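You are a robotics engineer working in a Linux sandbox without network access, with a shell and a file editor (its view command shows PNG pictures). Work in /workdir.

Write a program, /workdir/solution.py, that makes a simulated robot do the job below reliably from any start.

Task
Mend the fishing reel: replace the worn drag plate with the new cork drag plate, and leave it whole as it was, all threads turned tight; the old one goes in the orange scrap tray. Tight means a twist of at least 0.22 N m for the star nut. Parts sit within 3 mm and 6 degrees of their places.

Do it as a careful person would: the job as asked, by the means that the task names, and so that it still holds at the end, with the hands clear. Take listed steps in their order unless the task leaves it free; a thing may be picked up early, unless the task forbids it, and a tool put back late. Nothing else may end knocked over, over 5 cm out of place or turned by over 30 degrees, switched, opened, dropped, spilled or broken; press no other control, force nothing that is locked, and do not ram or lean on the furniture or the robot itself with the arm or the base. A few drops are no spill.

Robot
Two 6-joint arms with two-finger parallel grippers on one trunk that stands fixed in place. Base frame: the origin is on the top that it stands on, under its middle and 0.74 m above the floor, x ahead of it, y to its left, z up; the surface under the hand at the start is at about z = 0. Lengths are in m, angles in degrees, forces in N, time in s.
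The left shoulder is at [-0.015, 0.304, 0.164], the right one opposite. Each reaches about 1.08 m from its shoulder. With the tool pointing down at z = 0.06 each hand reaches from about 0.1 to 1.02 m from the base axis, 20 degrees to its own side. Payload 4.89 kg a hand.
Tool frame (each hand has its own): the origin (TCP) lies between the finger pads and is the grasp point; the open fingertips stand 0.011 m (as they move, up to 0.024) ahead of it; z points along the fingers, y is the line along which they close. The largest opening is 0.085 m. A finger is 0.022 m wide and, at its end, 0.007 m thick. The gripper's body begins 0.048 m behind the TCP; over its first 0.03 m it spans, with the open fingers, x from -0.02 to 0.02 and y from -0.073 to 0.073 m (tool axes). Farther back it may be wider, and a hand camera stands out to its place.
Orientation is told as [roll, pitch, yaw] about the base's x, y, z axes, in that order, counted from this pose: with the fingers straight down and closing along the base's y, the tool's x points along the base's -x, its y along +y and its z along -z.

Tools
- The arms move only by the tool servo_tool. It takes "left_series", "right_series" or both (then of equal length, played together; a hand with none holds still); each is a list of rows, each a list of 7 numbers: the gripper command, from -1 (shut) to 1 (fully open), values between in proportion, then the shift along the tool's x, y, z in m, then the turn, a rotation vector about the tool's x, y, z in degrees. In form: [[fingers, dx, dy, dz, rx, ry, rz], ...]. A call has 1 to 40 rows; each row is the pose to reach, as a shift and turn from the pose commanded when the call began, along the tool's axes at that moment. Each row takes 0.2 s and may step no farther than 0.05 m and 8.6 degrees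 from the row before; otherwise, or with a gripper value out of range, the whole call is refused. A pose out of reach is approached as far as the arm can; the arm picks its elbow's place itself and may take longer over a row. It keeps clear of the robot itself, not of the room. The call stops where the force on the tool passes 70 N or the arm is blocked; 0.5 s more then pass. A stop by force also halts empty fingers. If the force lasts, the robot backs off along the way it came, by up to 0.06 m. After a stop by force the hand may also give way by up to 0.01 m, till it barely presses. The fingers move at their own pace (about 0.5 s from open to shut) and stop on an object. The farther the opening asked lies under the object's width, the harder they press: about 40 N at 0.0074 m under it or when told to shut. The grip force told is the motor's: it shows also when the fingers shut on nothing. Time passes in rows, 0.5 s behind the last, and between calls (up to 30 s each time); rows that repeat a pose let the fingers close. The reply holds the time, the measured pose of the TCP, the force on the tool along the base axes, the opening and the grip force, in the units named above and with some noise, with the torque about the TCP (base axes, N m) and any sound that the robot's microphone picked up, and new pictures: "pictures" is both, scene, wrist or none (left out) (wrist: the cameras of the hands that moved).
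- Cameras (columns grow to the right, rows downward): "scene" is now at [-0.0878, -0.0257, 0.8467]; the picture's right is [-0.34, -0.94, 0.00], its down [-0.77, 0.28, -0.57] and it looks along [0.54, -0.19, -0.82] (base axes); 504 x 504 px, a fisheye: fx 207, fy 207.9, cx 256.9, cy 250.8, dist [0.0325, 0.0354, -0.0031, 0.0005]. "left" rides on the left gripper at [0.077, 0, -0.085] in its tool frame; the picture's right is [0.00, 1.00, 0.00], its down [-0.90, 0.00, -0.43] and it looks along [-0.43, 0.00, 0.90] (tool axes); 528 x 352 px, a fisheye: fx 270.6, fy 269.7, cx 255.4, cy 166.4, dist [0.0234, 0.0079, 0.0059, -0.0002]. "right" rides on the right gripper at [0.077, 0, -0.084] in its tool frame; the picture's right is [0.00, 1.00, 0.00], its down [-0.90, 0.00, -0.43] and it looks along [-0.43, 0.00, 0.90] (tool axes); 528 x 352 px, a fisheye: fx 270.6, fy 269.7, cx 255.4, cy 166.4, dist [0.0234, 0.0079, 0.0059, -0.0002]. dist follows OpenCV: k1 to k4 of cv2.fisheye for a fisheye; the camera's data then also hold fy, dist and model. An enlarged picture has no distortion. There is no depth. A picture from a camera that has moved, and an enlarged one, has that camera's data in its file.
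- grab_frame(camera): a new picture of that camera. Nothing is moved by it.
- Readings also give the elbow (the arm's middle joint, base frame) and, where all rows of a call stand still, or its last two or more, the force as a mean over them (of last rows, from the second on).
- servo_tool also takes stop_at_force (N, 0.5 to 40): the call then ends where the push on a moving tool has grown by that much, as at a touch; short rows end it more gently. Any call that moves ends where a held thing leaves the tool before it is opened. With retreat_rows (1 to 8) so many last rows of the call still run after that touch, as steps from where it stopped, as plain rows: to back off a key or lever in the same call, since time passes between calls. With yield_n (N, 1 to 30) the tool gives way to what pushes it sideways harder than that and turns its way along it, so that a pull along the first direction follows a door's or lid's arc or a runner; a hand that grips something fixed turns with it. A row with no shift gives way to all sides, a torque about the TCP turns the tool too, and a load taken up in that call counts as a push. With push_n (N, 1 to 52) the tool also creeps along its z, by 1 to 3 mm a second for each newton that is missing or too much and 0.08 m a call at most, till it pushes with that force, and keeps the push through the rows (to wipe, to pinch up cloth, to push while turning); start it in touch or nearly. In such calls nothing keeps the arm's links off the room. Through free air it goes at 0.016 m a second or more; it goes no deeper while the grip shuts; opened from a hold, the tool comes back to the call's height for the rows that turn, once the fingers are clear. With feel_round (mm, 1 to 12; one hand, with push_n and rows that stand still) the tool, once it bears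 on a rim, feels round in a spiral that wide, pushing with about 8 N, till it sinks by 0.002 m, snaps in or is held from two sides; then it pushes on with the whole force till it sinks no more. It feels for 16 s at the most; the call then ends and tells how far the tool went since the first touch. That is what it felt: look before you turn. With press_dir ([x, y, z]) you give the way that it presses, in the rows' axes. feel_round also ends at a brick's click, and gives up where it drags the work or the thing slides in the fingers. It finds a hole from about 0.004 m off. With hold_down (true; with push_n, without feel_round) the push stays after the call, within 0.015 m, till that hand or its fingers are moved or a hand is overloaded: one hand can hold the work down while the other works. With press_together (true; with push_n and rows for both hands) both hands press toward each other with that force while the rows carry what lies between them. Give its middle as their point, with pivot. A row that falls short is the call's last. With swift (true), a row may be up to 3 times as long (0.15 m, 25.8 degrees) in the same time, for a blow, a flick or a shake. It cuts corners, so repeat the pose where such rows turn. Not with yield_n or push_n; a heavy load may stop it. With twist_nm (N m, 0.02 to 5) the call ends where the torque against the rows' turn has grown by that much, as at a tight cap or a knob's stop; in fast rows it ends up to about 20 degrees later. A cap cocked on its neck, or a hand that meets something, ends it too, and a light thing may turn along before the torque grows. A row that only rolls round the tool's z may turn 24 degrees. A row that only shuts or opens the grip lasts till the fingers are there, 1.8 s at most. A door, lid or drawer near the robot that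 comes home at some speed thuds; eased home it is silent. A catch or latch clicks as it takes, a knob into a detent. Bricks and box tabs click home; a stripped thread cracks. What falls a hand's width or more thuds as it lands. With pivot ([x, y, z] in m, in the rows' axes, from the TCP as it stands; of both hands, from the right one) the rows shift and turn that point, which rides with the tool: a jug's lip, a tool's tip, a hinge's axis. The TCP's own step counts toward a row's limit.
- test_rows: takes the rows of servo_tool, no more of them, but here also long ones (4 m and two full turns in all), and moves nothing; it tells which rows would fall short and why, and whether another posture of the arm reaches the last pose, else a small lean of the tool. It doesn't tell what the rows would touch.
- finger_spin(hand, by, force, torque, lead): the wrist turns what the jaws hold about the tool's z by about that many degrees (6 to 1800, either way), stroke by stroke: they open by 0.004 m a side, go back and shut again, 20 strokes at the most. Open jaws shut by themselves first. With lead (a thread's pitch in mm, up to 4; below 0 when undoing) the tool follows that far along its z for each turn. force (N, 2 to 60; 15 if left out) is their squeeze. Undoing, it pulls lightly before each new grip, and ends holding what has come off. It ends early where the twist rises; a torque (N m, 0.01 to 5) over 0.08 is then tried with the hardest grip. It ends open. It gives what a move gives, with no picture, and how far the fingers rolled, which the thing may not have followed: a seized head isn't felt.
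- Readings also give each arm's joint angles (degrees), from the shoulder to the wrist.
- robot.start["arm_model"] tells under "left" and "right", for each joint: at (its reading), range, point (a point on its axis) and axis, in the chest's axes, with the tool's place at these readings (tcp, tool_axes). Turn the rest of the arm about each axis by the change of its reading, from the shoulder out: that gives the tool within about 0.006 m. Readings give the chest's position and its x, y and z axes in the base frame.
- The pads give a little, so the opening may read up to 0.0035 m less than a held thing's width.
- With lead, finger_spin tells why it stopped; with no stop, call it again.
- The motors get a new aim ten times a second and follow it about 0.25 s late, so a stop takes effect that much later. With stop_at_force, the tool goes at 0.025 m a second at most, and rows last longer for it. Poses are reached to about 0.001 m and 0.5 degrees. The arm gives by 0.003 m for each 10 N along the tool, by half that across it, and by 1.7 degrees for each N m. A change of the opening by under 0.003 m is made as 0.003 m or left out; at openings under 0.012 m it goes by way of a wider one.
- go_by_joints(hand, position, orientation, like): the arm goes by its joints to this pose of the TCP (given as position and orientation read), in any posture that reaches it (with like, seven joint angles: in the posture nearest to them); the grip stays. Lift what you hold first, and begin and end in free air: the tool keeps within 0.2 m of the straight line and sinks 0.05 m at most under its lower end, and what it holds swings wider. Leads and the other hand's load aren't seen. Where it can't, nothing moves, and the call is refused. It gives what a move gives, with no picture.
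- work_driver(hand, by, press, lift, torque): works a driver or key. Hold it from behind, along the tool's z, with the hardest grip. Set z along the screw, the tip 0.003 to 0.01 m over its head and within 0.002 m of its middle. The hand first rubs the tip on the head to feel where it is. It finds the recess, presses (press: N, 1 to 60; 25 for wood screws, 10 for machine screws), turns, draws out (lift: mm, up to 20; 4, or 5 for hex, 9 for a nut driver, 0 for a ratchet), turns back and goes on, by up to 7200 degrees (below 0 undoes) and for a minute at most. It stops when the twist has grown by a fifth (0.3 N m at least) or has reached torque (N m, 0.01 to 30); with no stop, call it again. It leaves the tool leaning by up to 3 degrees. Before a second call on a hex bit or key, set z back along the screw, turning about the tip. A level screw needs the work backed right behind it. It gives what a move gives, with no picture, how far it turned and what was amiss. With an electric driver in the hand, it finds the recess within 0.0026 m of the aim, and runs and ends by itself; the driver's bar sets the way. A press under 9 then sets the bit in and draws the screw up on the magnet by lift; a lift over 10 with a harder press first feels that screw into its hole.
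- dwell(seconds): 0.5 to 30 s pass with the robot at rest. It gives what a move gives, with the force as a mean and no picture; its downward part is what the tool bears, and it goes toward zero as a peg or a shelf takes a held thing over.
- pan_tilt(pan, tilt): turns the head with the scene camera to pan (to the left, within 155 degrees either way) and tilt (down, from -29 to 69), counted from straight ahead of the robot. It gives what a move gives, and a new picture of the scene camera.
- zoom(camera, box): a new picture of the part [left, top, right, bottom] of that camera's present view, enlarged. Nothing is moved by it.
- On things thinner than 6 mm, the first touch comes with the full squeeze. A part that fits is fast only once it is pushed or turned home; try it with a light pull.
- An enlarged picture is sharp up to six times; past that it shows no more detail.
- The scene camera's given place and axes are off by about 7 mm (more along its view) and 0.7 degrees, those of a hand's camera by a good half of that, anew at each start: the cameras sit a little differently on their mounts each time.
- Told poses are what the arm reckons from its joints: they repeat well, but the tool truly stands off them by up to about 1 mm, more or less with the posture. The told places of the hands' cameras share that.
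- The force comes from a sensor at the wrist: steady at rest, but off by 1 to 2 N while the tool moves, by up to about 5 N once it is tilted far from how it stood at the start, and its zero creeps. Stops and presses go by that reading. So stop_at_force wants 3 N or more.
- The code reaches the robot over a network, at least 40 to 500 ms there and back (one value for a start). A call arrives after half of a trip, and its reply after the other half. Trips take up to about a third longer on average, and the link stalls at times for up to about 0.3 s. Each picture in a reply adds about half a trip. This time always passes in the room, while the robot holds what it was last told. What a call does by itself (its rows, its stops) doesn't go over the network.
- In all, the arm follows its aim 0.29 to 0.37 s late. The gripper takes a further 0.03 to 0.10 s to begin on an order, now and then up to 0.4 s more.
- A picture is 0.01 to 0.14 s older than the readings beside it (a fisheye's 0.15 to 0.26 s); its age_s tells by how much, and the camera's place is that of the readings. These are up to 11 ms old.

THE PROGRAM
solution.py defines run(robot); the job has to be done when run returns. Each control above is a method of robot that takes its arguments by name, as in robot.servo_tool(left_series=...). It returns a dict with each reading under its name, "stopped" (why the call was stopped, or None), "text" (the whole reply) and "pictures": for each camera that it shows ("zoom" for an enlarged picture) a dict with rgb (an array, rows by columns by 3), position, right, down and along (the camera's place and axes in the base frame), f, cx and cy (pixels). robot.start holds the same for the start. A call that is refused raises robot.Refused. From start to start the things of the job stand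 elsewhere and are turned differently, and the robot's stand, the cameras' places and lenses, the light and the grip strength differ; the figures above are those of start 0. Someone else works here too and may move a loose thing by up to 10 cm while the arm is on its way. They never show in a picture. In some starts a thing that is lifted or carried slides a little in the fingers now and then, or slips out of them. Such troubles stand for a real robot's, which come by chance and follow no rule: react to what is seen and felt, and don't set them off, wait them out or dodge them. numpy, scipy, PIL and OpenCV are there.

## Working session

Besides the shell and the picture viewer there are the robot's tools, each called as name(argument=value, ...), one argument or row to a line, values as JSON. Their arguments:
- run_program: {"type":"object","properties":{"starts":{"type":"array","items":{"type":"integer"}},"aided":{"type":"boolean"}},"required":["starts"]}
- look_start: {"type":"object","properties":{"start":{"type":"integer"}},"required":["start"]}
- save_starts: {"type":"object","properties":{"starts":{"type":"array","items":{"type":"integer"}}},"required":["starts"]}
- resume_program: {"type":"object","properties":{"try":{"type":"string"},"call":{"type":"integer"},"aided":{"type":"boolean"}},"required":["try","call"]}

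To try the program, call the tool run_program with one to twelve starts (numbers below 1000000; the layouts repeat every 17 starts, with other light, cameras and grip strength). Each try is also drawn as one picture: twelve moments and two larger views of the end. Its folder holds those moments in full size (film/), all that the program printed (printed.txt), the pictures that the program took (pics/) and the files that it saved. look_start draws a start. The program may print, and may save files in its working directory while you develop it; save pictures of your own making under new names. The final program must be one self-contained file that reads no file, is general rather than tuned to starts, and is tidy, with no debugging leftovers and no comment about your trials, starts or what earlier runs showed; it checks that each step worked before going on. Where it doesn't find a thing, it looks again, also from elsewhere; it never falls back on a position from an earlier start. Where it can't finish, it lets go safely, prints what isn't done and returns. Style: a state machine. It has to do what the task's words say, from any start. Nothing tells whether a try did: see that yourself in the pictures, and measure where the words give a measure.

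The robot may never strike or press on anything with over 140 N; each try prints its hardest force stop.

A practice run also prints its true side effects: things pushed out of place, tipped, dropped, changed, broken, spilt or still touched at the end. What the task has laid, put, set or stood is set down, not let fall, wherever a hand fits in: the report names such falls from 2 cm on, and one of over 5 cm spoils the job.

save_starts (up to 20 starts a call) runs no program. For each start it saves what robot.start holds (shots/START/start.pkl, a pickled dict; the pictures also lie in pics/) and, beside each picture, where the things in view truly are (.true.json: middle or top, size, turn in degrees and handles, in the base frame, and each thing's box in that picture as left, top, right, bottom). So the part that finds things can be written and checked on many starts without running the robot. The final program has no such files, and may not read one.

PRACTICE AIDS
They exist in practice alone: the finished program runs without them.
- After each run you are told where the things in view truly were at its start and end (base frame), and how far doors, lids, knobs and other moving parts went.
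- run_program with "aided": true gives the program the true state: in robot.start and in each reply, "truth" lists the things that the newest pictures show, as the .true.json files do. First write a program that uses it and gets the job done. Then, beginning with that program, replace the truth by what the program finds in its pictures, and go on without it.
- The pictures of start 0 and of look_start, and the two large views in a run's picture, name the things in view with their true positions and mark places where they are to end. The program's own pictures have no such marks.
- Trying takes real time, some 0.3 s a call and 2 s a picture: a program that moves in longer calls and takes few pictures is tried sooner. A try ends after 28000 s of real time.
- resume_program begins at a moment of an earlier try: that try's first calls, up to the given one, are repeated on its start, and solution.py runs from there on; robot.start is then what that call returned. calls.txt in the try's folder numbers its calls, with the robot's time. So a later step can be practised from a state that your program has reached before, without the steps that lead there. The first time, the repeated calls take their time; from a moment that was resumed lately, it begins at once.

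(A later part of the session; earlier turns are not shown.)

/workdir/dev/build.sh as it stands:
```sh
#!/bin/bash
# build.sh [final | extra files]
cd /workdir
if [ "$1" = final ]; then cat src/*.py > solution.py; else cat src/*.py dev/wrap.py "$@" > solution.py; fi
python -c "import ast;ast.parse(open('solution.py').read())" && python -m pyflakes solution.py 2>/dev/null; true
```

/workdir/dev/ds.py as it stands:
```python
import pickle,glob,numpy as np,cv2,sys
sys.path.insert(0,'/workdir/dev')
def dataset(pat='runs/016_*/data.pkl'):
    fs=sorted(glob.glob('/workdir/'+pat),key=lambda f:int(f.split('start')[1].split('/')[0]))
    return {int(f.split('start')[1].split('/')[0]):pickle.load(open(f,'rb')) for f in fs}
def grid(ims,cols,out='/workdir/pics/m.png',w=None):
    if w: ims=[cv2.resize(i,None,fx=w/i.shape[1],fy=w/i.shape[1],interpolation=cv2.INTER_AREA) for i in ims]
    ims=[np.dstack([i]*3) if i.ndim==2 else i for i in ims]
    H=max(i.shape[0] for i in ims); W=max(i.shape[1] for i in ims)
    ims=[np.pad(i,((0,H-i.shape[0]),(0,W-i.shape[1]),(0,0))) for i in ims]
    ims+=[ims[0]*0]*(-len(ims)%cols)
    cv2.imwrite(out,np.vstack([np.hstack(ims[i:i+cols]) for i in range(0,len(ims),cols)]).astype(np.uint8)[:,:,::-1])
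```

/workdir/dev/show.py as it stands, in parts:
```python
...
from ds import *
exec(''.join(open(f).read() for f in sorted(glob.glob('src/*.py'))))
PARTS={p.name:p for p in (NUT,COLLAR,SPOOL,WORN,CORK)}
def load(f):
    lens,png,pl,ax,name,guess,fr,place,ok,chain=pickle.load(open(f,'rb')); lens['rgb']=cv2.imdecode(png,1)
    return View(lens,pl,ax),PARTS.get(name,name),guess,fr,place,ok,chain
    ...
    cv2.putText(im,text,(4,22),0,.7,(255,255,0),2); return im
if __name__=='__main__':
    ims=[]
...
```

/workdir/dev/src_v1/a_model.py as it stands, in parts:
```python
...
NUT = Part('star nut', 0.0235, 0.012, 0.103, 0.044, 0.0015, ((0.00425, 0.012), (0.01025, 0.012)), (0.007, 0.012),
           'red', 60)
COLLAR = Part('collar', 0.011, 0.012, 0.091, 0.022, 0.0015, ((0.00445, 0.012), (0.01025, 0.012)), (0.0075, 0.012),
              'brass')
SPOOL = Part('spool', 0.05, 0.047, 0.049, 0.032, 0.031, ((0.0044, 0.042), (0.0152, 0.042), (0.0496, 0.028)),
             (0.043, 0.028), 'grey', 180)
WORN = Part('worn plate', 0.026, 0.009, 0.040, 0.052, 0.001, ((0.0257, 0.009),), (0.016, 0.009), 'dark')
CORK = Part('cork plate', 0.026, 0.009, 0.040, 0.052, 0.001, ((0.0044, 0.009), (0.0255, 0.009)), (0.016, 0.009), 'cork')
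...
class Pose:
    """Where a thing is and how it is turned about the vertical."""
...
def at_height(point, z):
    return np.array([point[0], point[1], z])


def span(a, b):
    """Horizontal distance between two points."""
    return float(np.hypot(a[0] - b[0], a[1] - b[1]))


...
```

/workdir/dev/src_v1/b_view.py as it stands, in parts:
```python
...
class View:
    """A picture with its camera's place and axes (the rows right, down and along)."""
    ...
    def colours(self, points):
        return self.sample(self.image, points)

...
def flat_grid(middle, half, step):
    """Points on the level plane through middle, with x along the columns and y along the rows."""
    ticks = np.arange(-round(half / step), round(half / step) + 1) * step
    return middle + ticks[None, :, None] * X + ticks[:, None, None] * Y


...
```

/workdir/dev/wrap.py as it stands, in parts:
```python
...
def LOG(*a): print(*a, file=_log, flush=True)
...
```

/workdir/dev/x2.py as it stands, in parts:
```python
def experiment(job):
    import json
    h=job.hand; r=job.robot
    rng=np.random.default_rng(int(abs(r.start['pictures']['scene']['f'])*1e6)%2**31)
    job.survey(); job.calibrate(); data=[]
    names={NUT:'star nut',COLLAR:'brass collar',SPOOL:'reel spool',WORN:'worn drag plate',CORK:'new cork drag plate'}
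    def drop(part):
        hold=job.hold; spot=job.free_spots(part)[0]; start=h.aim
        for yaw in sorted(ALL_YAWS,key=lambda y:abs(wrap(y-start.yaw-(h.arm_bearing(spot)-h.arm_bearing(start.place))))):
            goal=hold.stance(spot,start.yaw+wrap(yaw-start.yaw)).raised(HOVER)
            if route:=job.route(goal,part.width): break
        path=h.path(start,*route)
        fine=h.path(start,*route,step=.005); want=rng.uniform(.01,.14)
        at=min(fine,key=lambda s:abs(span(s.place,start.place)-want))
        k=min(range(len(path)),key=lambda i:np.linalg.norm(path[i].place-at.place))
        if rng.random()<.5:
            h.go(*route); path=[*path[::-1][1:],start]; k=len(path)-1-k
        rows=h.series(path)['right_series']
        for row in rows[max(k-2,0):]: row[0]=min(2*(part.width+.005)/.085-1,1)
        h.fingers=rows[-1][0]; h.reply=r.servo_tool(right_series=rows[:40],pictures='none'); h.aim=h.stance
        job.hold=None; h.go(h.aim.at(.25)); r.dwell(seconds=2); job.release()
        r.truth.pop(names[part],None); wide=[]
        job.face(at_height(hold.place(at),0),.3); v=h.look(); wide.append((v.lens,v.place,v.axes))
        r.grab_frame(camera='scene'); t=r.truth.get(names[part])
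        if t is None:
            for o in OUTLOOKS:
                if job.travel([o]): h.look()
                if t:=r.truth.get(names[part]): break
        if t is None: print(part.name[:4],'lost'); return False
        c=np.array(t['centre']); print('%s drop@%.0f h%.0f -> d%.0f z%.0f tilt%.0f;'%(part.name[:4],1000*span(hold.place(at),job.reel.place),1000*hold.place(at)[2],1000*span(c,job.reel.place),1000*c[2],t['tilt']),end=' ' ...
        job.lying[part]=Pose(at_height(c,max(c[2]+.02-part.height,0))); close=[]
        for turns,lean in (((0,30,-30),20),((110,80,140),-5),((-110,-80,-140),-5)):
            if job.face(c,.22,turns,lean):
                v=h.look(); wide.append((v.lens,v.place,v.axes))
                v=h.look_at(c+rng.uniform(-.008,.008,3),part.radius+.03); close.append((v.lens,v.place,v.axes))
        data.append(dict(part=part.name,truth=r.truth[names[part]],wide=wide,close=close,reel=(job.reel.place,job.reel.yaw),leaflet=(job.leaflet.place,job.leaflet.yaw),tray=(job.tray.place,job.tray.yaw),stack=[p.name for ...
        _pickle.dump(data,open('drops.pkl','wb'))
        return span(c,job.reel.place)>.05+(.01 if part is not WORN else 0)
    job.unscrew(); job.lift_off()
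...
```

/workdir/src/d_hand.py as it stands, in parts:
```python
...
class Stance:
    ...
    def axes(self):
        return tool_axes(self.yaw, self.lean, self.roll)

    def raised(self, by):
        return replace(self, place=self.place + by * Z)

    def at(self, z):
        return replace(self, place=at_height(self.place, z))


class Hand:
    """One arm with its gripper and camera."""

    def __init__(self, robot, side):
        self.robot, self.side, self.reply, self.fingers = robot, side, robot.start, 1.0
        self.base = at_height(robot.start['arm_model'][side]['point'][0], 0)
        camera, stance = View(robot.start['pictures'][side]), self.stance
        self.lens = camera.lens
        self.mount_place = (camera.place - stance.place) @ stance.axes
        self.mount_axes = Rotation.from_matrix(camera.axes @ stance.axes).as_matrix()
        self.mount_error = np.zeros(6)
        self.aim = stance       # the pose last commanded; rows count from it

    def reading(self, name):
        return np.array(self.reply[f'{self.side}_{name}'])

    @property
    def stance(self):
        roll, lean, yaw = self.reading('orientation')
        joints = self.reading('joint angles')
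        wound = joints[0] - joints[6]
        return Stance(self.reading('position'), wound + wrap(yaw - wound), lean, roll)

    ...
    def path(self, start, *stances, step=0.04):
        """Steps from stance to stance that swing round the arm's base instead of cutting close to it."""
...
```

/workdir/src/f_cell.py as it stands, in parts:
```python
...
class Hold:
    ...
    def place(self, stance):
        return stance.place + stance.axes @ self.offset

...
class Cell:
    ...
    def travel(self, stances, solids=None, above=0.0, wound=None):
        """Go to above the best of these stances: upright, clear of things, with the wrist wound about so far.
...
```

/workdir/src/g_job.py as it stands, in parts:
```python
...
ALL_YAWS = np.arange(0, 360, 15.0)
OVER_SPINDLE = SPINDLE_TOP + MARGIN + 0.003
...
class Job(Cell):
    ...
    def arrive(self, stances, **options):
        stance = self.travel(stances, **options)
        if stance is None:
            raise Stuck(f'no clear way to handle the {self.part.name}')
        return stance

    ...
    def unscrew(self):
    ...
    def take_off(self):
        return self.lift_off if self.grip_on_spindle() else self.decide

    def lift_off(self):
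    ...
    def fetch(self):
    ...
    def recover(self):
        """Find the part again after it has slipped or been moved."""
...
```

run_program(
  starts=[0,1,4,6,12,15],
  aided=true,
)

```text
start 0: the program ran to its end; ended at 218 s after 124 calls; force stops 0; side effects: none; picture: runs/020_start0/film.png
truly, at the start (base frame, m): new cork drag plate middle [0.234, -0.204, 0.005], turned 114.0 degrees; reel spool middle [0.18, -0.102, 0.072], turned -45.0 degrees; brass collar middle [0.18, -0.102, 0.097], turned -45.0 degrees; star nut middle [0.18, -0.102, 0.109], turned -45.0 degrees; scrap top [0.364, -0.412, 0.004], turned -47.0 degrees; reel leaflet middle [0.37, 0.003, 0.133], turned -47.0 degrees; blue fishing line spool middle [0.742, -0.191, 0.011], turned -45.0 degrees; orange scrap tray middle [0.364, -0.412, 0.01], turned -47.0 degrees
truly, at the end (base frame, m): new cork drag plate middle [0.234, -0.204, 0.005], turned 114.0 degrees; reel spool middle [0.18, -0.102, 0.073], turned -45.0 degrees; brass collar middle [0.18, -0.103, 0.097], turned -47.0 degrees; star nut middle [0.322, -0.181, 0.006], turned -179.0 degrees; scrap top [0.364, -0.412, 0.004], turned -47.0 degrees; reel leaflet middle [0.37, 0.003, 0.133], turned -47.0 degrees; orange scrap tray middle [0.364, -0.412, 0.01], turned -47.0 degrees
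star drop@125 h70 -> d162 z6 tilt0; coll drop@25 h125 -> d0 z97 tilt0; t=218 calls=124 setbacks=0

start 1: the program ran to its end; ended at 206 s after 124 calls; force stops 0; side effects: none; picture: runs/020_start1/film.png
truly, at the start (base frame, m): new cork drag plate middle [0.166, -0.323, 0.005], turned 158.0 degrees; reel spool middle [0.251, -0.173, 0.072], turned -45.0 degrees; brass collar middle [0.251, -0.173, 0.097], turned -45.0 degrees; star nut middle [0.251, -0.173, 0.109], turned -45.0 degrees; scrap top [0.473, -0.453, 0.004], turned -31.0 degrees; reel leaflet middle [0.427, 0.029, 0.133], turned -34.0 degrees; orange scrap tray middle [0.473, -0.453, 0.01], turned -31.0 degrees
truly, at the end (base frame, m): new cork drag plate middle [0.166, -0.323, 0.005], turned 158.0 degrees; reel spool middle [0.251, -0.173, 0.073], turned -45.0 degrees; brass collar middle [0.251, -0.173, 0.097], turned -51.0 degrees; star nut middle [0.31, -0.27, 0.006], turned 165.0 degrees; scrap top [0.473, -0.453, 0.004], turned -31.0 degrees; reel leaflet middle [0.427, 0.029, 0.133], turned -34.0 degrees; orange scrap tray middle [0.473, -0.453, 0.01], turned -31.0 degrees
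star drop@113 h30 -> d113 z6 tilt0; coll drop@23 h126 -> d0 z97 tilt0; t=205 calls=124 setbacks=0

start 4: the program ran to its end; ended at 230 s after 124 calls; force stops 0; side effects: none; picture: runs/020_start4/film.png
truly, at the start (base frame, m): new cork drag plate middle [0.074, -0.278, 0.005], turned -114.0 degrees; reel spool middle [0.18, -0.102, 0.072], turned -45.0 degrees; brass collar middle [0.18, -0.102, 0.097], turned -45.0 degrees; star nut middle [0.18, -0.102, 0.109], turned -45.0 degrees; scrap top [0.307, -0.201, 0.004], turned -89.0 degrees; reel leaflet middle [0.39, 0.008, 0.133], turned -42.0 degrees; orange scrap tray middle [0.307, -0.201, 0.01], turned -89.0 degrees
truly, at the end (base frame, m): new cork drag plate middle [0.074, -0.278, 0.005], turned -114.0 degrees; reel spool middle [0.18, -0.103, 0.073], turned -45.0 degrees; brass collar middle [0.181, -0.103, 0.097], turned -46.0 degrees; star nut middle [0.331, -0.198, 0.01], turned 132.0 degrees; scrap top [0.307, -0.201, 0.004], turned -89.0 degrees; reel leaflet middle [0.39, 0.008, 0.133], turned -42.0 degrees; orange scrap tray middle [0.307, -0.201, 0.01], turned -89.0 degrees
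star drop@125 h93 -> d179 z10 tilt180; coll drop@23 h126 -> d1 z97 tilt0; t=229 calls=124 setbacks=0

start 6: the program ran to its end; ended at 192 s after 124 calls; force stops 0; side effects: none; picture: runs/020_start6/film.png
truly, at the start (base frame, m): new cork drag plate middle [0.255, -0.245, 0.005], turned -8.0 degrees; reel spool middle [0.305, -0.1, 0.072], turned -90.0 degrees; brass collar middle [0.305, -0.1, 0.097], turned -90.0 degrees; star nut middle [0.305, -0.1, 0.109], turned -90.0 degrees; scrap top [0.425, -0.449, 0.004], turned -85.0 degrees; blue fishing line spool middle [0.64, -0.56, 0.011], turned -90.0 degrees; reel leaflet middle [0.616, -0.103, 0.133], turned -103.0 degrees; orange scrap tray middle [0.425, -0.449, 0.01], turned -85.0 degrees
truly, at the end (base frame, m): new cork drag plate middle [0.255, -0.245, 0.005], turned -8.0 degrees; reel spool middle [0.305, -0.1, 0.073], turned -90.0 degrees; brass collar middle [0.305, -0.1, 0.097], turned -97.0 degrees; star nut middle [0.279, 0.01, 0.006], turned 152.0 degrees; scrap top [0.425, -0.449, 0.004], turned -85.0 degrees; reel leaflet middle [0.616, -0.103, 0.133], turned -103.0 degrees; orange scrap tray middle [0.425, -0.449, 0.01], turned -85.0 degrees
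star drop@113 h45 -> d113 z6 tilt0; coll drop@25 h124 -> d0 z97 tilt0; t=191 calls=124 setbacks=0

start 12: the program ran to its end; ended at 193 s after 124 calls; force stops 0; side effects: none; picture: runs/020_start12/film.png
truly, at the start (base frame, m): new cork drag plate middle [0.13, -0.276, 0.005], turned 10.0 degrees; reel spool middle [0.305, -0.15, 0.072], turned -90.0 degrees; brass collar middle [0.305, -0.15, 0.097], turned -90.0 degrees; star nut middle [0.305, -0.15, 0.109], turned -90.0 degrees; scrap top [0.321, -0.354, 0.004], turned -94.0 degrees; reel leaflet middle [0.617, -0.034, 0.133], turned -95.0 degrees; blue fishing line spool middle [0.64, -0.61, 0.011], turned -90.0 degrees; orange scrap tray middle [0.321, -0.354, 0.01], turned -94.0 degrees
truly, at the end (base frame, m): new cork drag plate middle [0.13, -0.276, 0.005], turned 10.0 degrees; reel spool middle [0.305, -0.15, 0.073], turned -90.0 degrees; brass collar middle [0.305, -0.15, 0.097], turned -94.0 degrees; star nut middle [0.25, -0.05, 0.006], turned 152.0 degrees; scrap top [0.321, -0.354, 0.004], turned -94.0 degrees; orange scrap tray middle [0.321, -0.354, 0.01], turned -94.0 degrees; reel leaflet middle [0.617, -0.034, 0.133], turned -95.0 degrees
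star drop@114 h48 -> d114 z6 tilt0; coll drop@25 h125 -> d0 z97 tilt0; t=192 calls=124 setbacks=0

start 15: the program ran to its end; ended at 233 s after 124 calls; force stops 0; side effects: none; picture: runs/020_start15/film.png
truly, at the start (base frame, m): new cork drag plate middle [0.374, -0.213, 0.005], turned -74.0 degrees; reel spool middle [0.18, -0.102, 0.072], turned -45.0 degrees; brass collar middle [0.18, -0.102, 0.097], turned -45.0 degrees; star nut middle [0.18, -0.102, 0.109], turned -45.0 degrees; scrap top [0.218, -0.322, 0.004], turned 0.0 degrees; reel leaflet middle [0.421, -0.029, 0.133], turned -47.0 degrees; orange scrap tray middle [0.218, -0.322, 0.01], turned 0.0 degrees
truly, at the end (base frame, m): new cork drag plate middle [0.374, -0.213, 0.005], turned -74.0 degrees; reel spool middle [0.18, -0.102, 0.073], turned -45.0 degrees; brass collar middle [0.18, -0.102, 0.097], turned -44.0 degrees; star nut middle [0.243, -0.198, 0.006], turned 178.0 degrees; scrap top [0.218, -0.322, 0.004], turned 0.0 degrees; reel leaflet middle [0.421, -0.029, 0.133], turned -47.0 degrees; orange scrap tray middle [0.218, -0.322, 0.01], turned 0.0 degrees
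star drop@120 h30 -> d114 z6 tilt0; coll drop@26 h124 -> d1 z97 tilt0; t=232 calls=124 setbacks=0
```

```bash
cd /workdir; python - <<'E'
s=open('dev/x2.py').read()
s=s.replace("int(abs(r.start['pictures']['scene']['f'])*1e6)%2**31","int(r.start['pictures']['scene']['rgb'].astype(np.int64).sum())")
s=s.replace("rows[max(k-2,0):]","rows[max(k-1,0):]").replace("rng.uniform(.01,.14)","rng.uniform(.015,.12)")
s=s.replace("if t is None: print(part.name[:4],'lost'); return False","if t is None: print(part.name[:4],'lost'); return None")
s=s.replace("""print('%s drop@%.0f h%.0f -> d%.0f z%.0f tilt%.0f;'%(part.name[:4],1000*span(hold.place(at),job.reel.place),1000*hold.place(at)[2],1000*span(c,job.reel.place),1000*c[2],t['tilt']),end=' ')""","""LOG('DROP %s drop@%.0f h%.0f -> d%.0f z%.0f tilt%.0f;'%(part.name[:4],1000*span(hold.place(at),job.reel.place),1000*hold.place(at)[2],1000*span(c,job.reel.place),1000*c[2],t['tilt']))
        if span(c,job.reel.place)<.002: job.stack.append(part); return t""")
s=s[:s.index("        return span(c,job.reel.place)>")]+'''        return t
    def again(part,t):
        c=np.array(t['centre'])
        if part in job.stack:
            job.take_off(); job.lift_off(); return True
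        if not (c[2]<part.height/2+.005 and (t['tilt']<3 or t['tilt']>177 and part in (NUT,COLLAR))): return False
        job.lying[part]=Pose(at_height(c,c[2]-part.height/2),t['yaw']*(1 if t['tilt']<3 else 1))
        try:
            for _ in range(3):
                if job.hold or job.fetch()==job.recover: break
        except Stuck: return False
        return bool(job.hold) and job.travel([job.hold.stance(at_height(job.reel.place,OVER_SPINDLE),y) for y in ALL_YAWS])
    job.unscrew(); job.lift_off()
    for part in (NUT,COLLAR,SPOOL,WORN,CORK):
        job.part=part
        if part is CORK:
            while not job.hold:
                if job.fetch()==job.recover: job.recover()
            job.arrive([job.hold.stance(at_height(job.reel.place,OVER_SPINDLE),y) for y in ALL_YAWS])
        elif part is not NUT: job.take_off(); job.lift_off()
        for n in range(4):
            t=drop(part)
            if t is None or n==3 or not again(part,t): break
        if job.hold or t and span(t['centre'],job.reel.place)<.055 and t['centre'][2]>.03: return
'''
open('dev/x2.py','w').write(s)
E
dev/build.sh dev/x2.py
```

```text
(no output)
```

run_program(
  starts=[0,1,4,6,12,15],
  aided=true,
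)

```text
start 0: the program ran to its end; ended at 426 s after 264 calls; force stops 0; side effects: rl worn was dropped, not set down; picture: runs/021_start0/film.png
truly, at the start (base frame, m): new cork drag plate middle [0.234, -0.204, 0.005], turned 114.0 degrees; reel spool middle [0.18, -0.102, 0.072], turned -45.0 degrees; brass collar middle [0.18, -0.102, 0.097], turned -45.0 degrees; star nut middle [0.18, -0.102, 0.109], turned -45.0 degrees; scrap top [0.364, -0.412, 0.004], turned -47.0 degrees; reel leaflet middle [0.37, 0.003, 0.133], turned -47.0 degrees; blue fishing line spool middle [0.742, -0.191, 0.011], turned -45.0 degrees; orange scrap tray middle [0.364, -0.412, 0.01], turned -47.0 degrees
truly, at the end (base frame, m): new cork drag plate middle [0.338, -0.13, 0.024], turned 148.0 degrees; reel spool middle [0.33, -0.221, 0.023], turned 178.0 degrees; brass collar middle [0.329, -0.17, 0.011], turned -10.0 degrees; star nut middle [0.35, -0.151, 0.007], turned -35.0 degrees; worn drag plate middle [0.316, -0.124, 0.01], turned -100.0 degrees; scrap top [0.364, -0.412, 0.004], turned -47.0 degrees; reel leaflet middle [0.37, 0.003, 0.133], turned -47.0 degrees; orange scrap tray middle [0.364, -0.412, 0.01], turned -47.0 degrees; blue fishing line spool middle [0.742, -0.191, 0.011], turned -45.0 degrees
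t=426 calls=264 setbacks=2 Stuck@fetch:star

start 1: the program ran to its end; ended at 290 s after 187 calls; force stops 0; side effects: none; picture: runs/021_start1/film.png
truly, at the start (base frame, m): new cork drag plate middle [0.166, -0.323, 0.005], turned 158.0 degrees; reel spool middle [0.251, -0.173, 0.072], turned -45.0 degrees; brass collar middle [0.251, -0.173, 0.097], turned -45.0 degrees; star nut middle [0.251, -0.173, 0.109], turned -45.0 degrees; scrap top [0.473, -0.453, 0.004], turned -31.0 degrees; reel leaflet middle [0.427, 0.029, 0.133], turned -34.0 degrees; orange scrap tray middle [0.473, -0.453, 0.01], turned -31.0 degrees
truly, at the end (base frame, m): new cork drag plate middle [0.166, -0.323, 0.005], turned 158.0 degrees; reel spool middle [0.251, -0.173, 0.073], turned -45.0 degrees; brass collar middle [0.242, -0.147, 0.088], turned 57.0 degrees; star nut middle [0.237, -0.254, 0.023], turned 176.0 degrees; scrap top [0.473, -0.453, 0.004], turned -31.0 degrees; reel leaflet middle [0.427, 0.029, 0.133], turned -34.0 degrees; orange scrap tray middle [0.473, -0.453, 0.01], turned -31.0 degrees
t=290 calls=187 setbacks=2

start 4: the program ran to its end; ended at 361 s after 204 calls; force stops 0; side effects: none; picture: runs/021_start4/film.png
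truly, at the start (base frame, m): new cork drag plate middle [0.074, -0.278, 0.005], turned -114.0 degrees; reel spool middle [0.18, -0.102, 0.072], turned -45.0 degrees; brass collar middle [0.18, -0.102, 0.097], turned -45.0 degrees; star nut middle [0.18, -0.102, 0.109], turned -45.0 degrees; scrap top [0.307, -0.201, 0.004], turned -89.0 degrees; reel leaflet middle [0.39, 0.008, 0.133], turned -42.0 degrees; orange scrap tray middle [0.307, -0.201, 0.01], turned -89.0 degrees
truly, at the end (base frame, m): new cork drag plate middle [0.074, -0.278, 0.005], turned -114.0 degrees; reel spool middle [0.266, -0.154, 0.039], turned -46.0 degrees; brass collar middle [0.208, -0.148, 0.006], turned -112.0 degrees; star nut middle [0.364, -0.211, 0.026], turned 145.0 degrees; worn drag plate middle [0.182, -0.104, 0.114], turned -26.0 degrees; scrap top [0.351, -0.232, 0.004], turned -102.0 degrees; reel leaflet middle [0.39, 0.008, 0.133], turned -42.0 degrees; orange scrap tray middle [0.351, -0.232, 0.01], turned -102.0 degrees
t=360 calls=204 setbacks=0 Stuck@fetch:coll

start 6: the program ran to its end; ended at 638 s after 505 calls; force stops 0; side effects: none; picture: runs/021_start6/film.png
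truly, at the start (base frame, m): new cork drag plate middle [0.255, -0.245, 0.005], turned -8.0 degrees; reel spool middle [0.305, -0.1, 0.072], turned -90.0 degrees; brass collar middle [0.305, -0.1, 0.097], turned -90.0 degrees; star nut middle [0.305, -0.1, 0.109], turned -90.0 degrees; scrap top [0.425, -0.449, 0.004], turned -85.0 degrees; blue fishing line spool middle [0.64, -0.56, 0.011], turned -90.0 degrees; reel leaflet middle [0.616, -0.103, 0.133], turned -103.0 degrees; orange scrap tray middle [0.425, -0.449, 0.01], turned -85.0 degrees
truly, at the end (base frame, m): new cork drag plate middle [0.19, -0.085, 0.005], turned 15.0 degrees; reel spool middle [0.253, -0.004, 0.024], turned -89.0 degrees; brass collar middle [0.248, -0.111, 0.006], turned -61.0 degrees; star nut middle [0.201, 0.147, 0.022], turned 121.0 degrees; worn drag plate middle [0.249, -0.134, 0.023], turned -84.0 degrees; scrap top [0.425, -0.449, 0.004], turned -85.0 degrees; reel leaflet middle [0.616, -0.103, 0.133], turned -103.0 degrees
t=638 calls=505 setbacks=3

start 12: the program ran to its end; ended at 165 s after 94 calls; force stops 0; side effects: rl nut is still touched; picture: runs/021_start12/film.png
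truly, at the start (base frame, m): new cork drag plate middle [0.13, -0.276, 0.005], turned 10.0 degrees; reel spool middle [0.305, -0.15, 0.072], turned -90.0 degrees; brass collar middle [0.305, -0.15, 0.097], turned -90.0 degrees; star nut middle [0.305, -0.15, 0.109], turned -90.0 degrees; scrap top [0.321, -0.354, 0.004], turned -94.0 degrees; reel leaflet middle [0.617, -0.034, 0.133], turned -95.0 degrees; blue fishing line spool middle [0.64, -0.61, 0.011], turned -90.0 degrees; orange scrap tray middle [0.321, -0.354, 0.01], turned -94.0 degrees
truly, at the end (base frame, m): new cork drag plate middle [0.13, -0.276, 0.005], turned 10.0 degrees; reel spool middle [0.305, -0.15, 0.073], turned -90.0 degrees; brass collar middle [0.305, -0.15, 0.097], turned -90.0 degrees; star nut middle [0.305, -0.15, 0.116], turned 131.0 degrees; scrap top [0.321, -0.354, 0.004], turned -94.0 degrees; orange scrap tray middle [0.321, -0.354, 0.01], turned -94.0 degrees; reel leaflet middle [0.617, -0.034, 0.133], turned -95.0 degrees
Traceback (most recent call last):
  File "solution.py", line 1237, in run
    try: (experiment if 'experiment' in globals() else Job.run)(job)
         ~~~~~~~~~~~~~~~~~~~~~~~~~~~~~~~~~~~~~~~~~~~~~~~~~~~~~~^^^^^
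  File "solution.py", line 1300, in experiment
    if t is None or n==3 or not again(part,t): break
                                ~~~~~^^^^^^^^
  File "solution.py", line 1282, in again
    job.take_off(); job.lift_off(); return True
                    ~~~~~~~~~~~~^^
  File "solution.py", line 1230, in _g
    try: return f(self, *a)
                ~^^^^^^^^^^
  File "solution.py", line 1034, in lift_off
    raise Stuck(f'the {self.part.name} does not come off the spindle')
<run_path>.Stuck: the star nut does not come off the spindle

t=165 calls=94 setbacks=0 Stuck@lift_off:star

start 15: the program ran to its end; ended at 286 s after 160 calls; force stops 0; side effects: rl nut is still touched; picture: runs/021_start15/film.png
truly, at the start (base frame, m): new cork drag plate middle [0.374, -0.213, 0.005], turned -74.0 degrees; reel spool middle [0.18, -0.102, 0.072], turned -45.0 degrees; brass collar middle [0.18, -0.102, 0.097], turned -45.0 degrees; star nut middle [0.18, -0.102, 0.109], turned -45.0 degrees; scrap top [0.218, -0.322, 0.004], turned 0.0 degrees; reel leaflet middle [0.421, -0.029, 0.133], turned -47.0 degrees; orange scrap tray middle [0.218, -0.322, 0.01], turned 0.0 degrees
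truly, at the end (base frame, m): new cork drag plate middle [0.374, -0.213, 0.005], turned -74.0 degrees; reel spool middle [0.18, -0.102, 0.073], turned -45.0 degrees; brass collar middle [0.18, -0.102, 0.097], turned -45.0 degrees; star nut middle [0.18, -0.103, 0.116], turned -120.0 degrees; scrap top [0.218, -0.322, 0.004], turned 0.0 degrees; reel leaflet middle [0.421, -0.029, 0.133], turned -47.0 degrees; orange scrap tray middle [0.218, -0.322, 0.01], turned 0.0 degrees
Traceback (most recent call last):
  File "solution.py", line 1237, in run
    try: (experiment if 'experiment' in globals() else Job.run)(job)
         ~~~~~~~~~~~~~~~~~~~~~~~~~~~~~~~~~~~~~~~~~~~~~~~~~~~~~~^^^^^
  File "solution.py", line 1300, in experiment
    if t is None or n==3 or not again(part,t): break
                                ~~~~~^^^^^^^^
  File "solution.py", line 1282, in again
    job.take_off(); job.lift_off(); return True
                    ~~~~~~~~~~~~^^
  File "solution.py", line 1230, in _g
    try: return f(self, *a)
                ~^^^^^^^^^^
  File "solution.py", line 1034, in lift_off
    raise Stuck(f'the {self.part.name} does not come off the spindle')
<run_path>.Stuck: the star nut does not come off the spindle

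t=286 calls=160 setbacks=2 Stuck@lift_off:star
```

```bash
cd /workdir; for p in star coll reel worn cork; do grep -h "DROP $p" runs/021_*/log.txt | cut -c6- | sed 's/drop//' | sort -t@ -k2 -n | tr '\n' ' '; echo; done
```

```text
star @14 h129 -> d186 z6 tilt0; star @23 h128 -> d178 z26 tilt90; star @27 h128 -> d0 z116 tilt0; star @28 h128 -> d172 z6 tilt180; star @40 h123 -> d1 z116 tilt0; star @47 h120 -> d100 z6 tilt180; star @49 h119 -> d94 z6 tilt0; star @51 h119 -> d268 z22 tilt90; star @62 h114 -> d82 z23 tilt90; star @71 h110 -> d81 z6 tilt0; star @106 h48 -> d83 z6 tilt0; star @107 h78 -> d142 z6 tilt180; 
coll @25 h125 -> d160 z11 tilt90; coll @38 h119 -> d0 z97 tilt0; coll @43 h117 -> d59 z6 tilt180; coll @53 h112 -> d28 z88 tilt90; coll @86 h64 -> d102 z6 tilt0; coll @94 h47 -> d131 z6 tilt180; coll @112 h93 -> d54 z6 tilt180; 

worn @23 h129 -> d1 z45 tilt0; worn @56 h122 -> d136 z10 tilt13; worn @64 h98 -> d88 z5 tilt0; worn @68 h115 -> d1 z45 tilt0; worn @77 h112 -> d3 z114 tilt33; worn @77 h84 -> d65 z23 tilt50; 
cork @38 h125 -> d0 z45 tilt0; cork @48 h123 -> d160 z24 tilt13; cork @67 h98 -> d155 z5 tilt0; cork @85 h81 -> d118 z5 tilt0; cork @98 h67 -> d116 z5 tilt0; 
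```

```bash
cd /workdir; grep -h "DROP spoo" runs/021_*/log.txt | cut -c6- | tr '\n' ' '; echo; grep "left the tool" runs/0{19,20,21}_*/log.txt | cut -c6-215; grep -B12 -A3 "Slipped" runs/019_start2/log.txt | cut -c1-200 | head -40
```

```text
spoo drop@80 h113 -> d191 z23 tilt157; spoo drop@27 h129 -> d100 z39 tilt20; spoo drop@117 h46 -> d128 z24 tilt0; spoo drop@27 h129 -> d0 z73 tilt0; spoo drop@31 h129 -> d0 z73 tilt0; spoo drop@93 h81 -> d109 z24 tilt0; 
019_start15/log.txt:137 272.4 fetch/lift/go 2  [376.0 -212.4 42.9] [0.2, -0.1, 15.0] F [-0.4, 0.2, 0.2] T [-0.04, -0.05, 0.01] w0.0 f20 j-3 stopped in row 2 (right hand): the held thing left the tool; the comma
019_start16/log.txt:90 168.2 park/set_down/travel/go 9  [190.1 -130.5 58.5] [0.3, 0.3, 45.1] F [0.0, -0.2, 0.8] T [0.03, -0.01, 0.02] w0.0 f28 j-4 stopped in row 9 (right hand): the held thing left the tool; th
019_start8/log.txt:84 146.0 park/set_down/travel/go 26  [239.2 -130.9 153.1] [0.0, -0.2, 142.4] F [-0.8, 0.1, -0.1] T [-0.01, -0.11, -0.03] w0.0 f25 j-108 stopped in row 10 (right hand): the held thing left the
176 266.4 fetch/grip/go 2  [211.4 -310.7 53.8] [0.0, 15.0, 29.9] F [-0.1, 0.0, 1.7] T [0.03, -0.07, 0.02] w70.0 f0 j-27  
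177 269.0 fetch/grip/lift 9 {'stop_at_force': 8.0} [211.6 -310.7 23.6] [0.0, 15.0, 29.8] F [0.0, 0.6, 1.5] T [-0.02, -0.06, 0.01] w70.0 f0 j-27  
178 270.7 fetch/grip/shut/set_fingers 1  [211.6 -310.6 23.6] [0.0, 15.0, 29.8] F [-0.3, 0.5, 1.4] T [-0.03, -0.13, 0.04] w51.2 f39 j-27  
179 271.8 fetch/lift/go 2  [211.5 -310.3 43.7] [0.1, 15.0, 29.8] F [-0.3, 0.2, 0.3] T [-0.01, -0.08, 0.02] w51.2 f39 j-27  
   see17 fetch/check_hold cork plate OK [209.2 -311.7 20.1] off [-0.1 -0.2 0.0] edge [0.69 0.43] col 1.00 yaw 0.0
== put_on cork plate call 180
182 274.8 put_on/arrive/travel/go 9  [253.0 -171.7 152.7] [0.0, 15.0, 29.8] F [-0.4, 0.3, 0.7] T [-0.01, -0.12, 0.01] w51.2 f39 j-2  
183 280.1 put_on/slide_down/lift 23 {'stop_at_force': 4.0} [253.1 -171.8 67.3] [0.0, 15.1, 29.8] F [0.1, 0.3, 0.8] T [-0.01, -0.04, 0.02] w51.2 f39 j-2  
184 281.3 put_on/release/set_fingers 1  [253.1 -171.9 67.2] [0.0, 15.1, 29.8] F [0.0, 0.1, 1.2] T [0.01, -0.04, 0.01] w70.0 f0 j-2  
185 282.4 put_on/lift/go 2  [252.9 -172.2 97.2] [0.0, 15.0, 29.8] F [0.0, 0.4, 1.1] T [-0.03, -0.05, 0.02] w70.0 f0 j-2  
== check_seat cork plate call 185
   see18 check_seat/see_on_spindle/see cork plate NO [250.9 -173.1 93.9] off [0.3 0.2 16.7] edge [0.38 0.03] col 0.46 
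!! check_seat Slipped()
== recover cork plate call 186
187 283.8 recover/release/set_fingers 1  [252.9 -172.2 97.2] [0.0, 15.1, 29.8] F [-0.2, 0.2, 1.2] T [0.0, -0.08, 0.01] w70.0 f0 j-2  
188 284.9 recover/lift/go 2  [252.9 -171.9 127.6] [0.0, 15.0, 29.8] F [-0.2, 0.0, 0.8] T [0.03, -0.07, 0.01] w70.0 f0 j-2  
```

```bash
cd /workdir; cat > dev/dd.py <<'E'
import sys; sys.path.insert(0,'dev')
from ds import *
exec(''.join(open(f).read() for f in sorted(glob.glob('src/*.py'))))
PARTS={p.name:p for p in (NUT,COLLAR,SPOOL,WORN,CORK)}
def drops(pat='runs/02*_*/drops.pkl'):
    out=[]
    for f in sorted(glob.glob(pat)):
        for k,d in enumerate(pickle.load(open(f,'rb'))):
            d['id']=f.split('/')[1].replace('_start','.')[1:]+'.%d'%k; d['part']=PARTS[d['part']]
            d['wide']=[View(*v) for v in d['wide']]; d['close']=[View(*v) for v in d['close']]; out.append(d)
    return out
def label(im,t):
    im=(255*(im/255.)**.7).astype(np.uint8).copy(); cv2.putText(im,t,(4,30),0,1.0,(255,255,0),2); return im
if __name__=='__main__':
    D=[d for d in drops() if d['truth']['tilt']>3 or d['part'] is SPOOL]; ims=[]
    for d in D:
        for v in d['close'][:2]: ims.append(label(v.lens['rgb'],'%s t%d'%(d['id'],d['truth']['tilt'])))
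    print(len(D),[len(d['close']) for d in D]); grid(ims,8,w=230)
E
python dev/dd.py
```

```text
20 [3, 3, 2, 2, 2, 3, 2, 2, 3, 3, 3, 3, 3, 3, 3, 3, 3, 3, 3, 3]
```

View /workdir/pics/m.png

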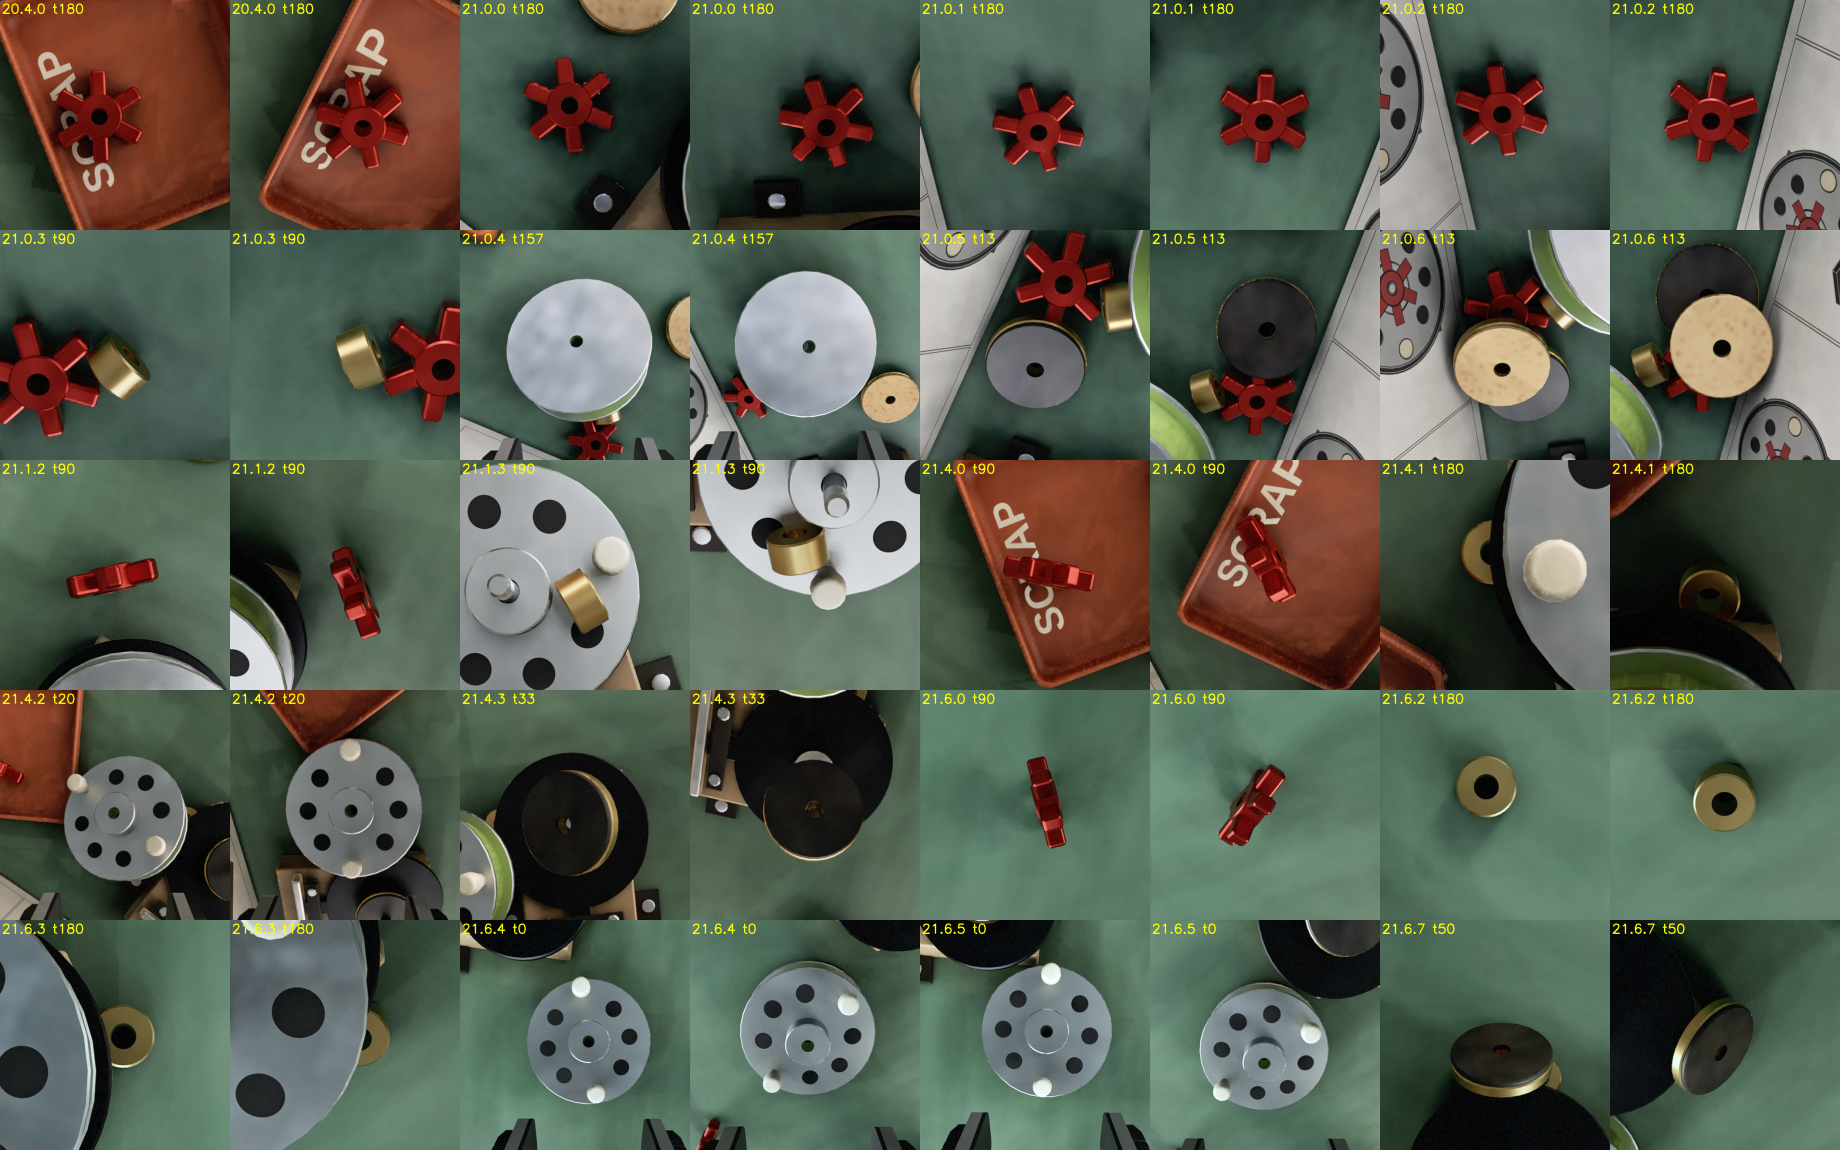

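```bash
cd /workdir
python - <<'E'
import sys; sys.path.insert(0,'dev')
from dd import *
D=drops(); d={x['id']:x for x in D}
ims=[]
for i,k in (('21.0.1',0),('21.1.2',0),('21.6.7',0),('21.6.5',0)):
    v=d[i]['close'][k]; c=np.array(d[i]['truth']['centre']); r=d[i]['part'].radius*1.25
    z=c[2]+{'21.0.1':.005,'21.6.5':.0045}.get(i,0)
    im=np.nan_to_num(v.colours(flat_grid(at_height(c,z),r,r/200)))
    im=label(im,'%.2f mm/px'%(r/200*1000)); ims.append(im)
grid(ims,4)
import pickle
st=pickle.load(open('shots/0/start.pkl','rb')); m=st['arm_model']['right']
for k,v in m.items(): print(k,np.round(v,3).tolist())
E
```

```text
at [-32.39, -14.92, 0.0, 98.36, 83.43, 89.99, -32.37]
range [[-170.0, 170.0], [-95.0, 112.0], [0.0, 0.0], [2.0, 164.0], [-66.0, 273.0], [-170.0, 170.0], [-175.0, 175.0]]
point [[0.06, -0.42, 0.0], [0.134, -0.304, 0.0], [0.134, -0.304, 0.0], [-0.029, -0.356, 0.411], [0.3, -0.564, 0.456], [0.368, -0.457, 0.456], [0.453, -0.51, 0.355]]
axis [[0.0, 0.0, 1.0], [0.536, 0.844, 0.0], [0.0, 0.0, 0.0], [0.536, 0.844, 0.0], [-0.536, -0.844, 0.0], [-0.844, 0.536, 0.0], [0.0, 0.0, -1.0]]Traceback (most recent call last):
  File "<stdin>", line 13, in <module>
    return _wrapfunc(a, 'round', decimals=decimals, out=out)
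    return _wrapit(obj, method, *args, **kwds)
    result = getattr(arr, method)(*args, **kwds)
numpy._core._exceptions._UFuncOutputCastingError: Cannot cast ufunc 'multiply' output from dtype('float64') to dtype('bool') with casting rule 'same_kind'
```

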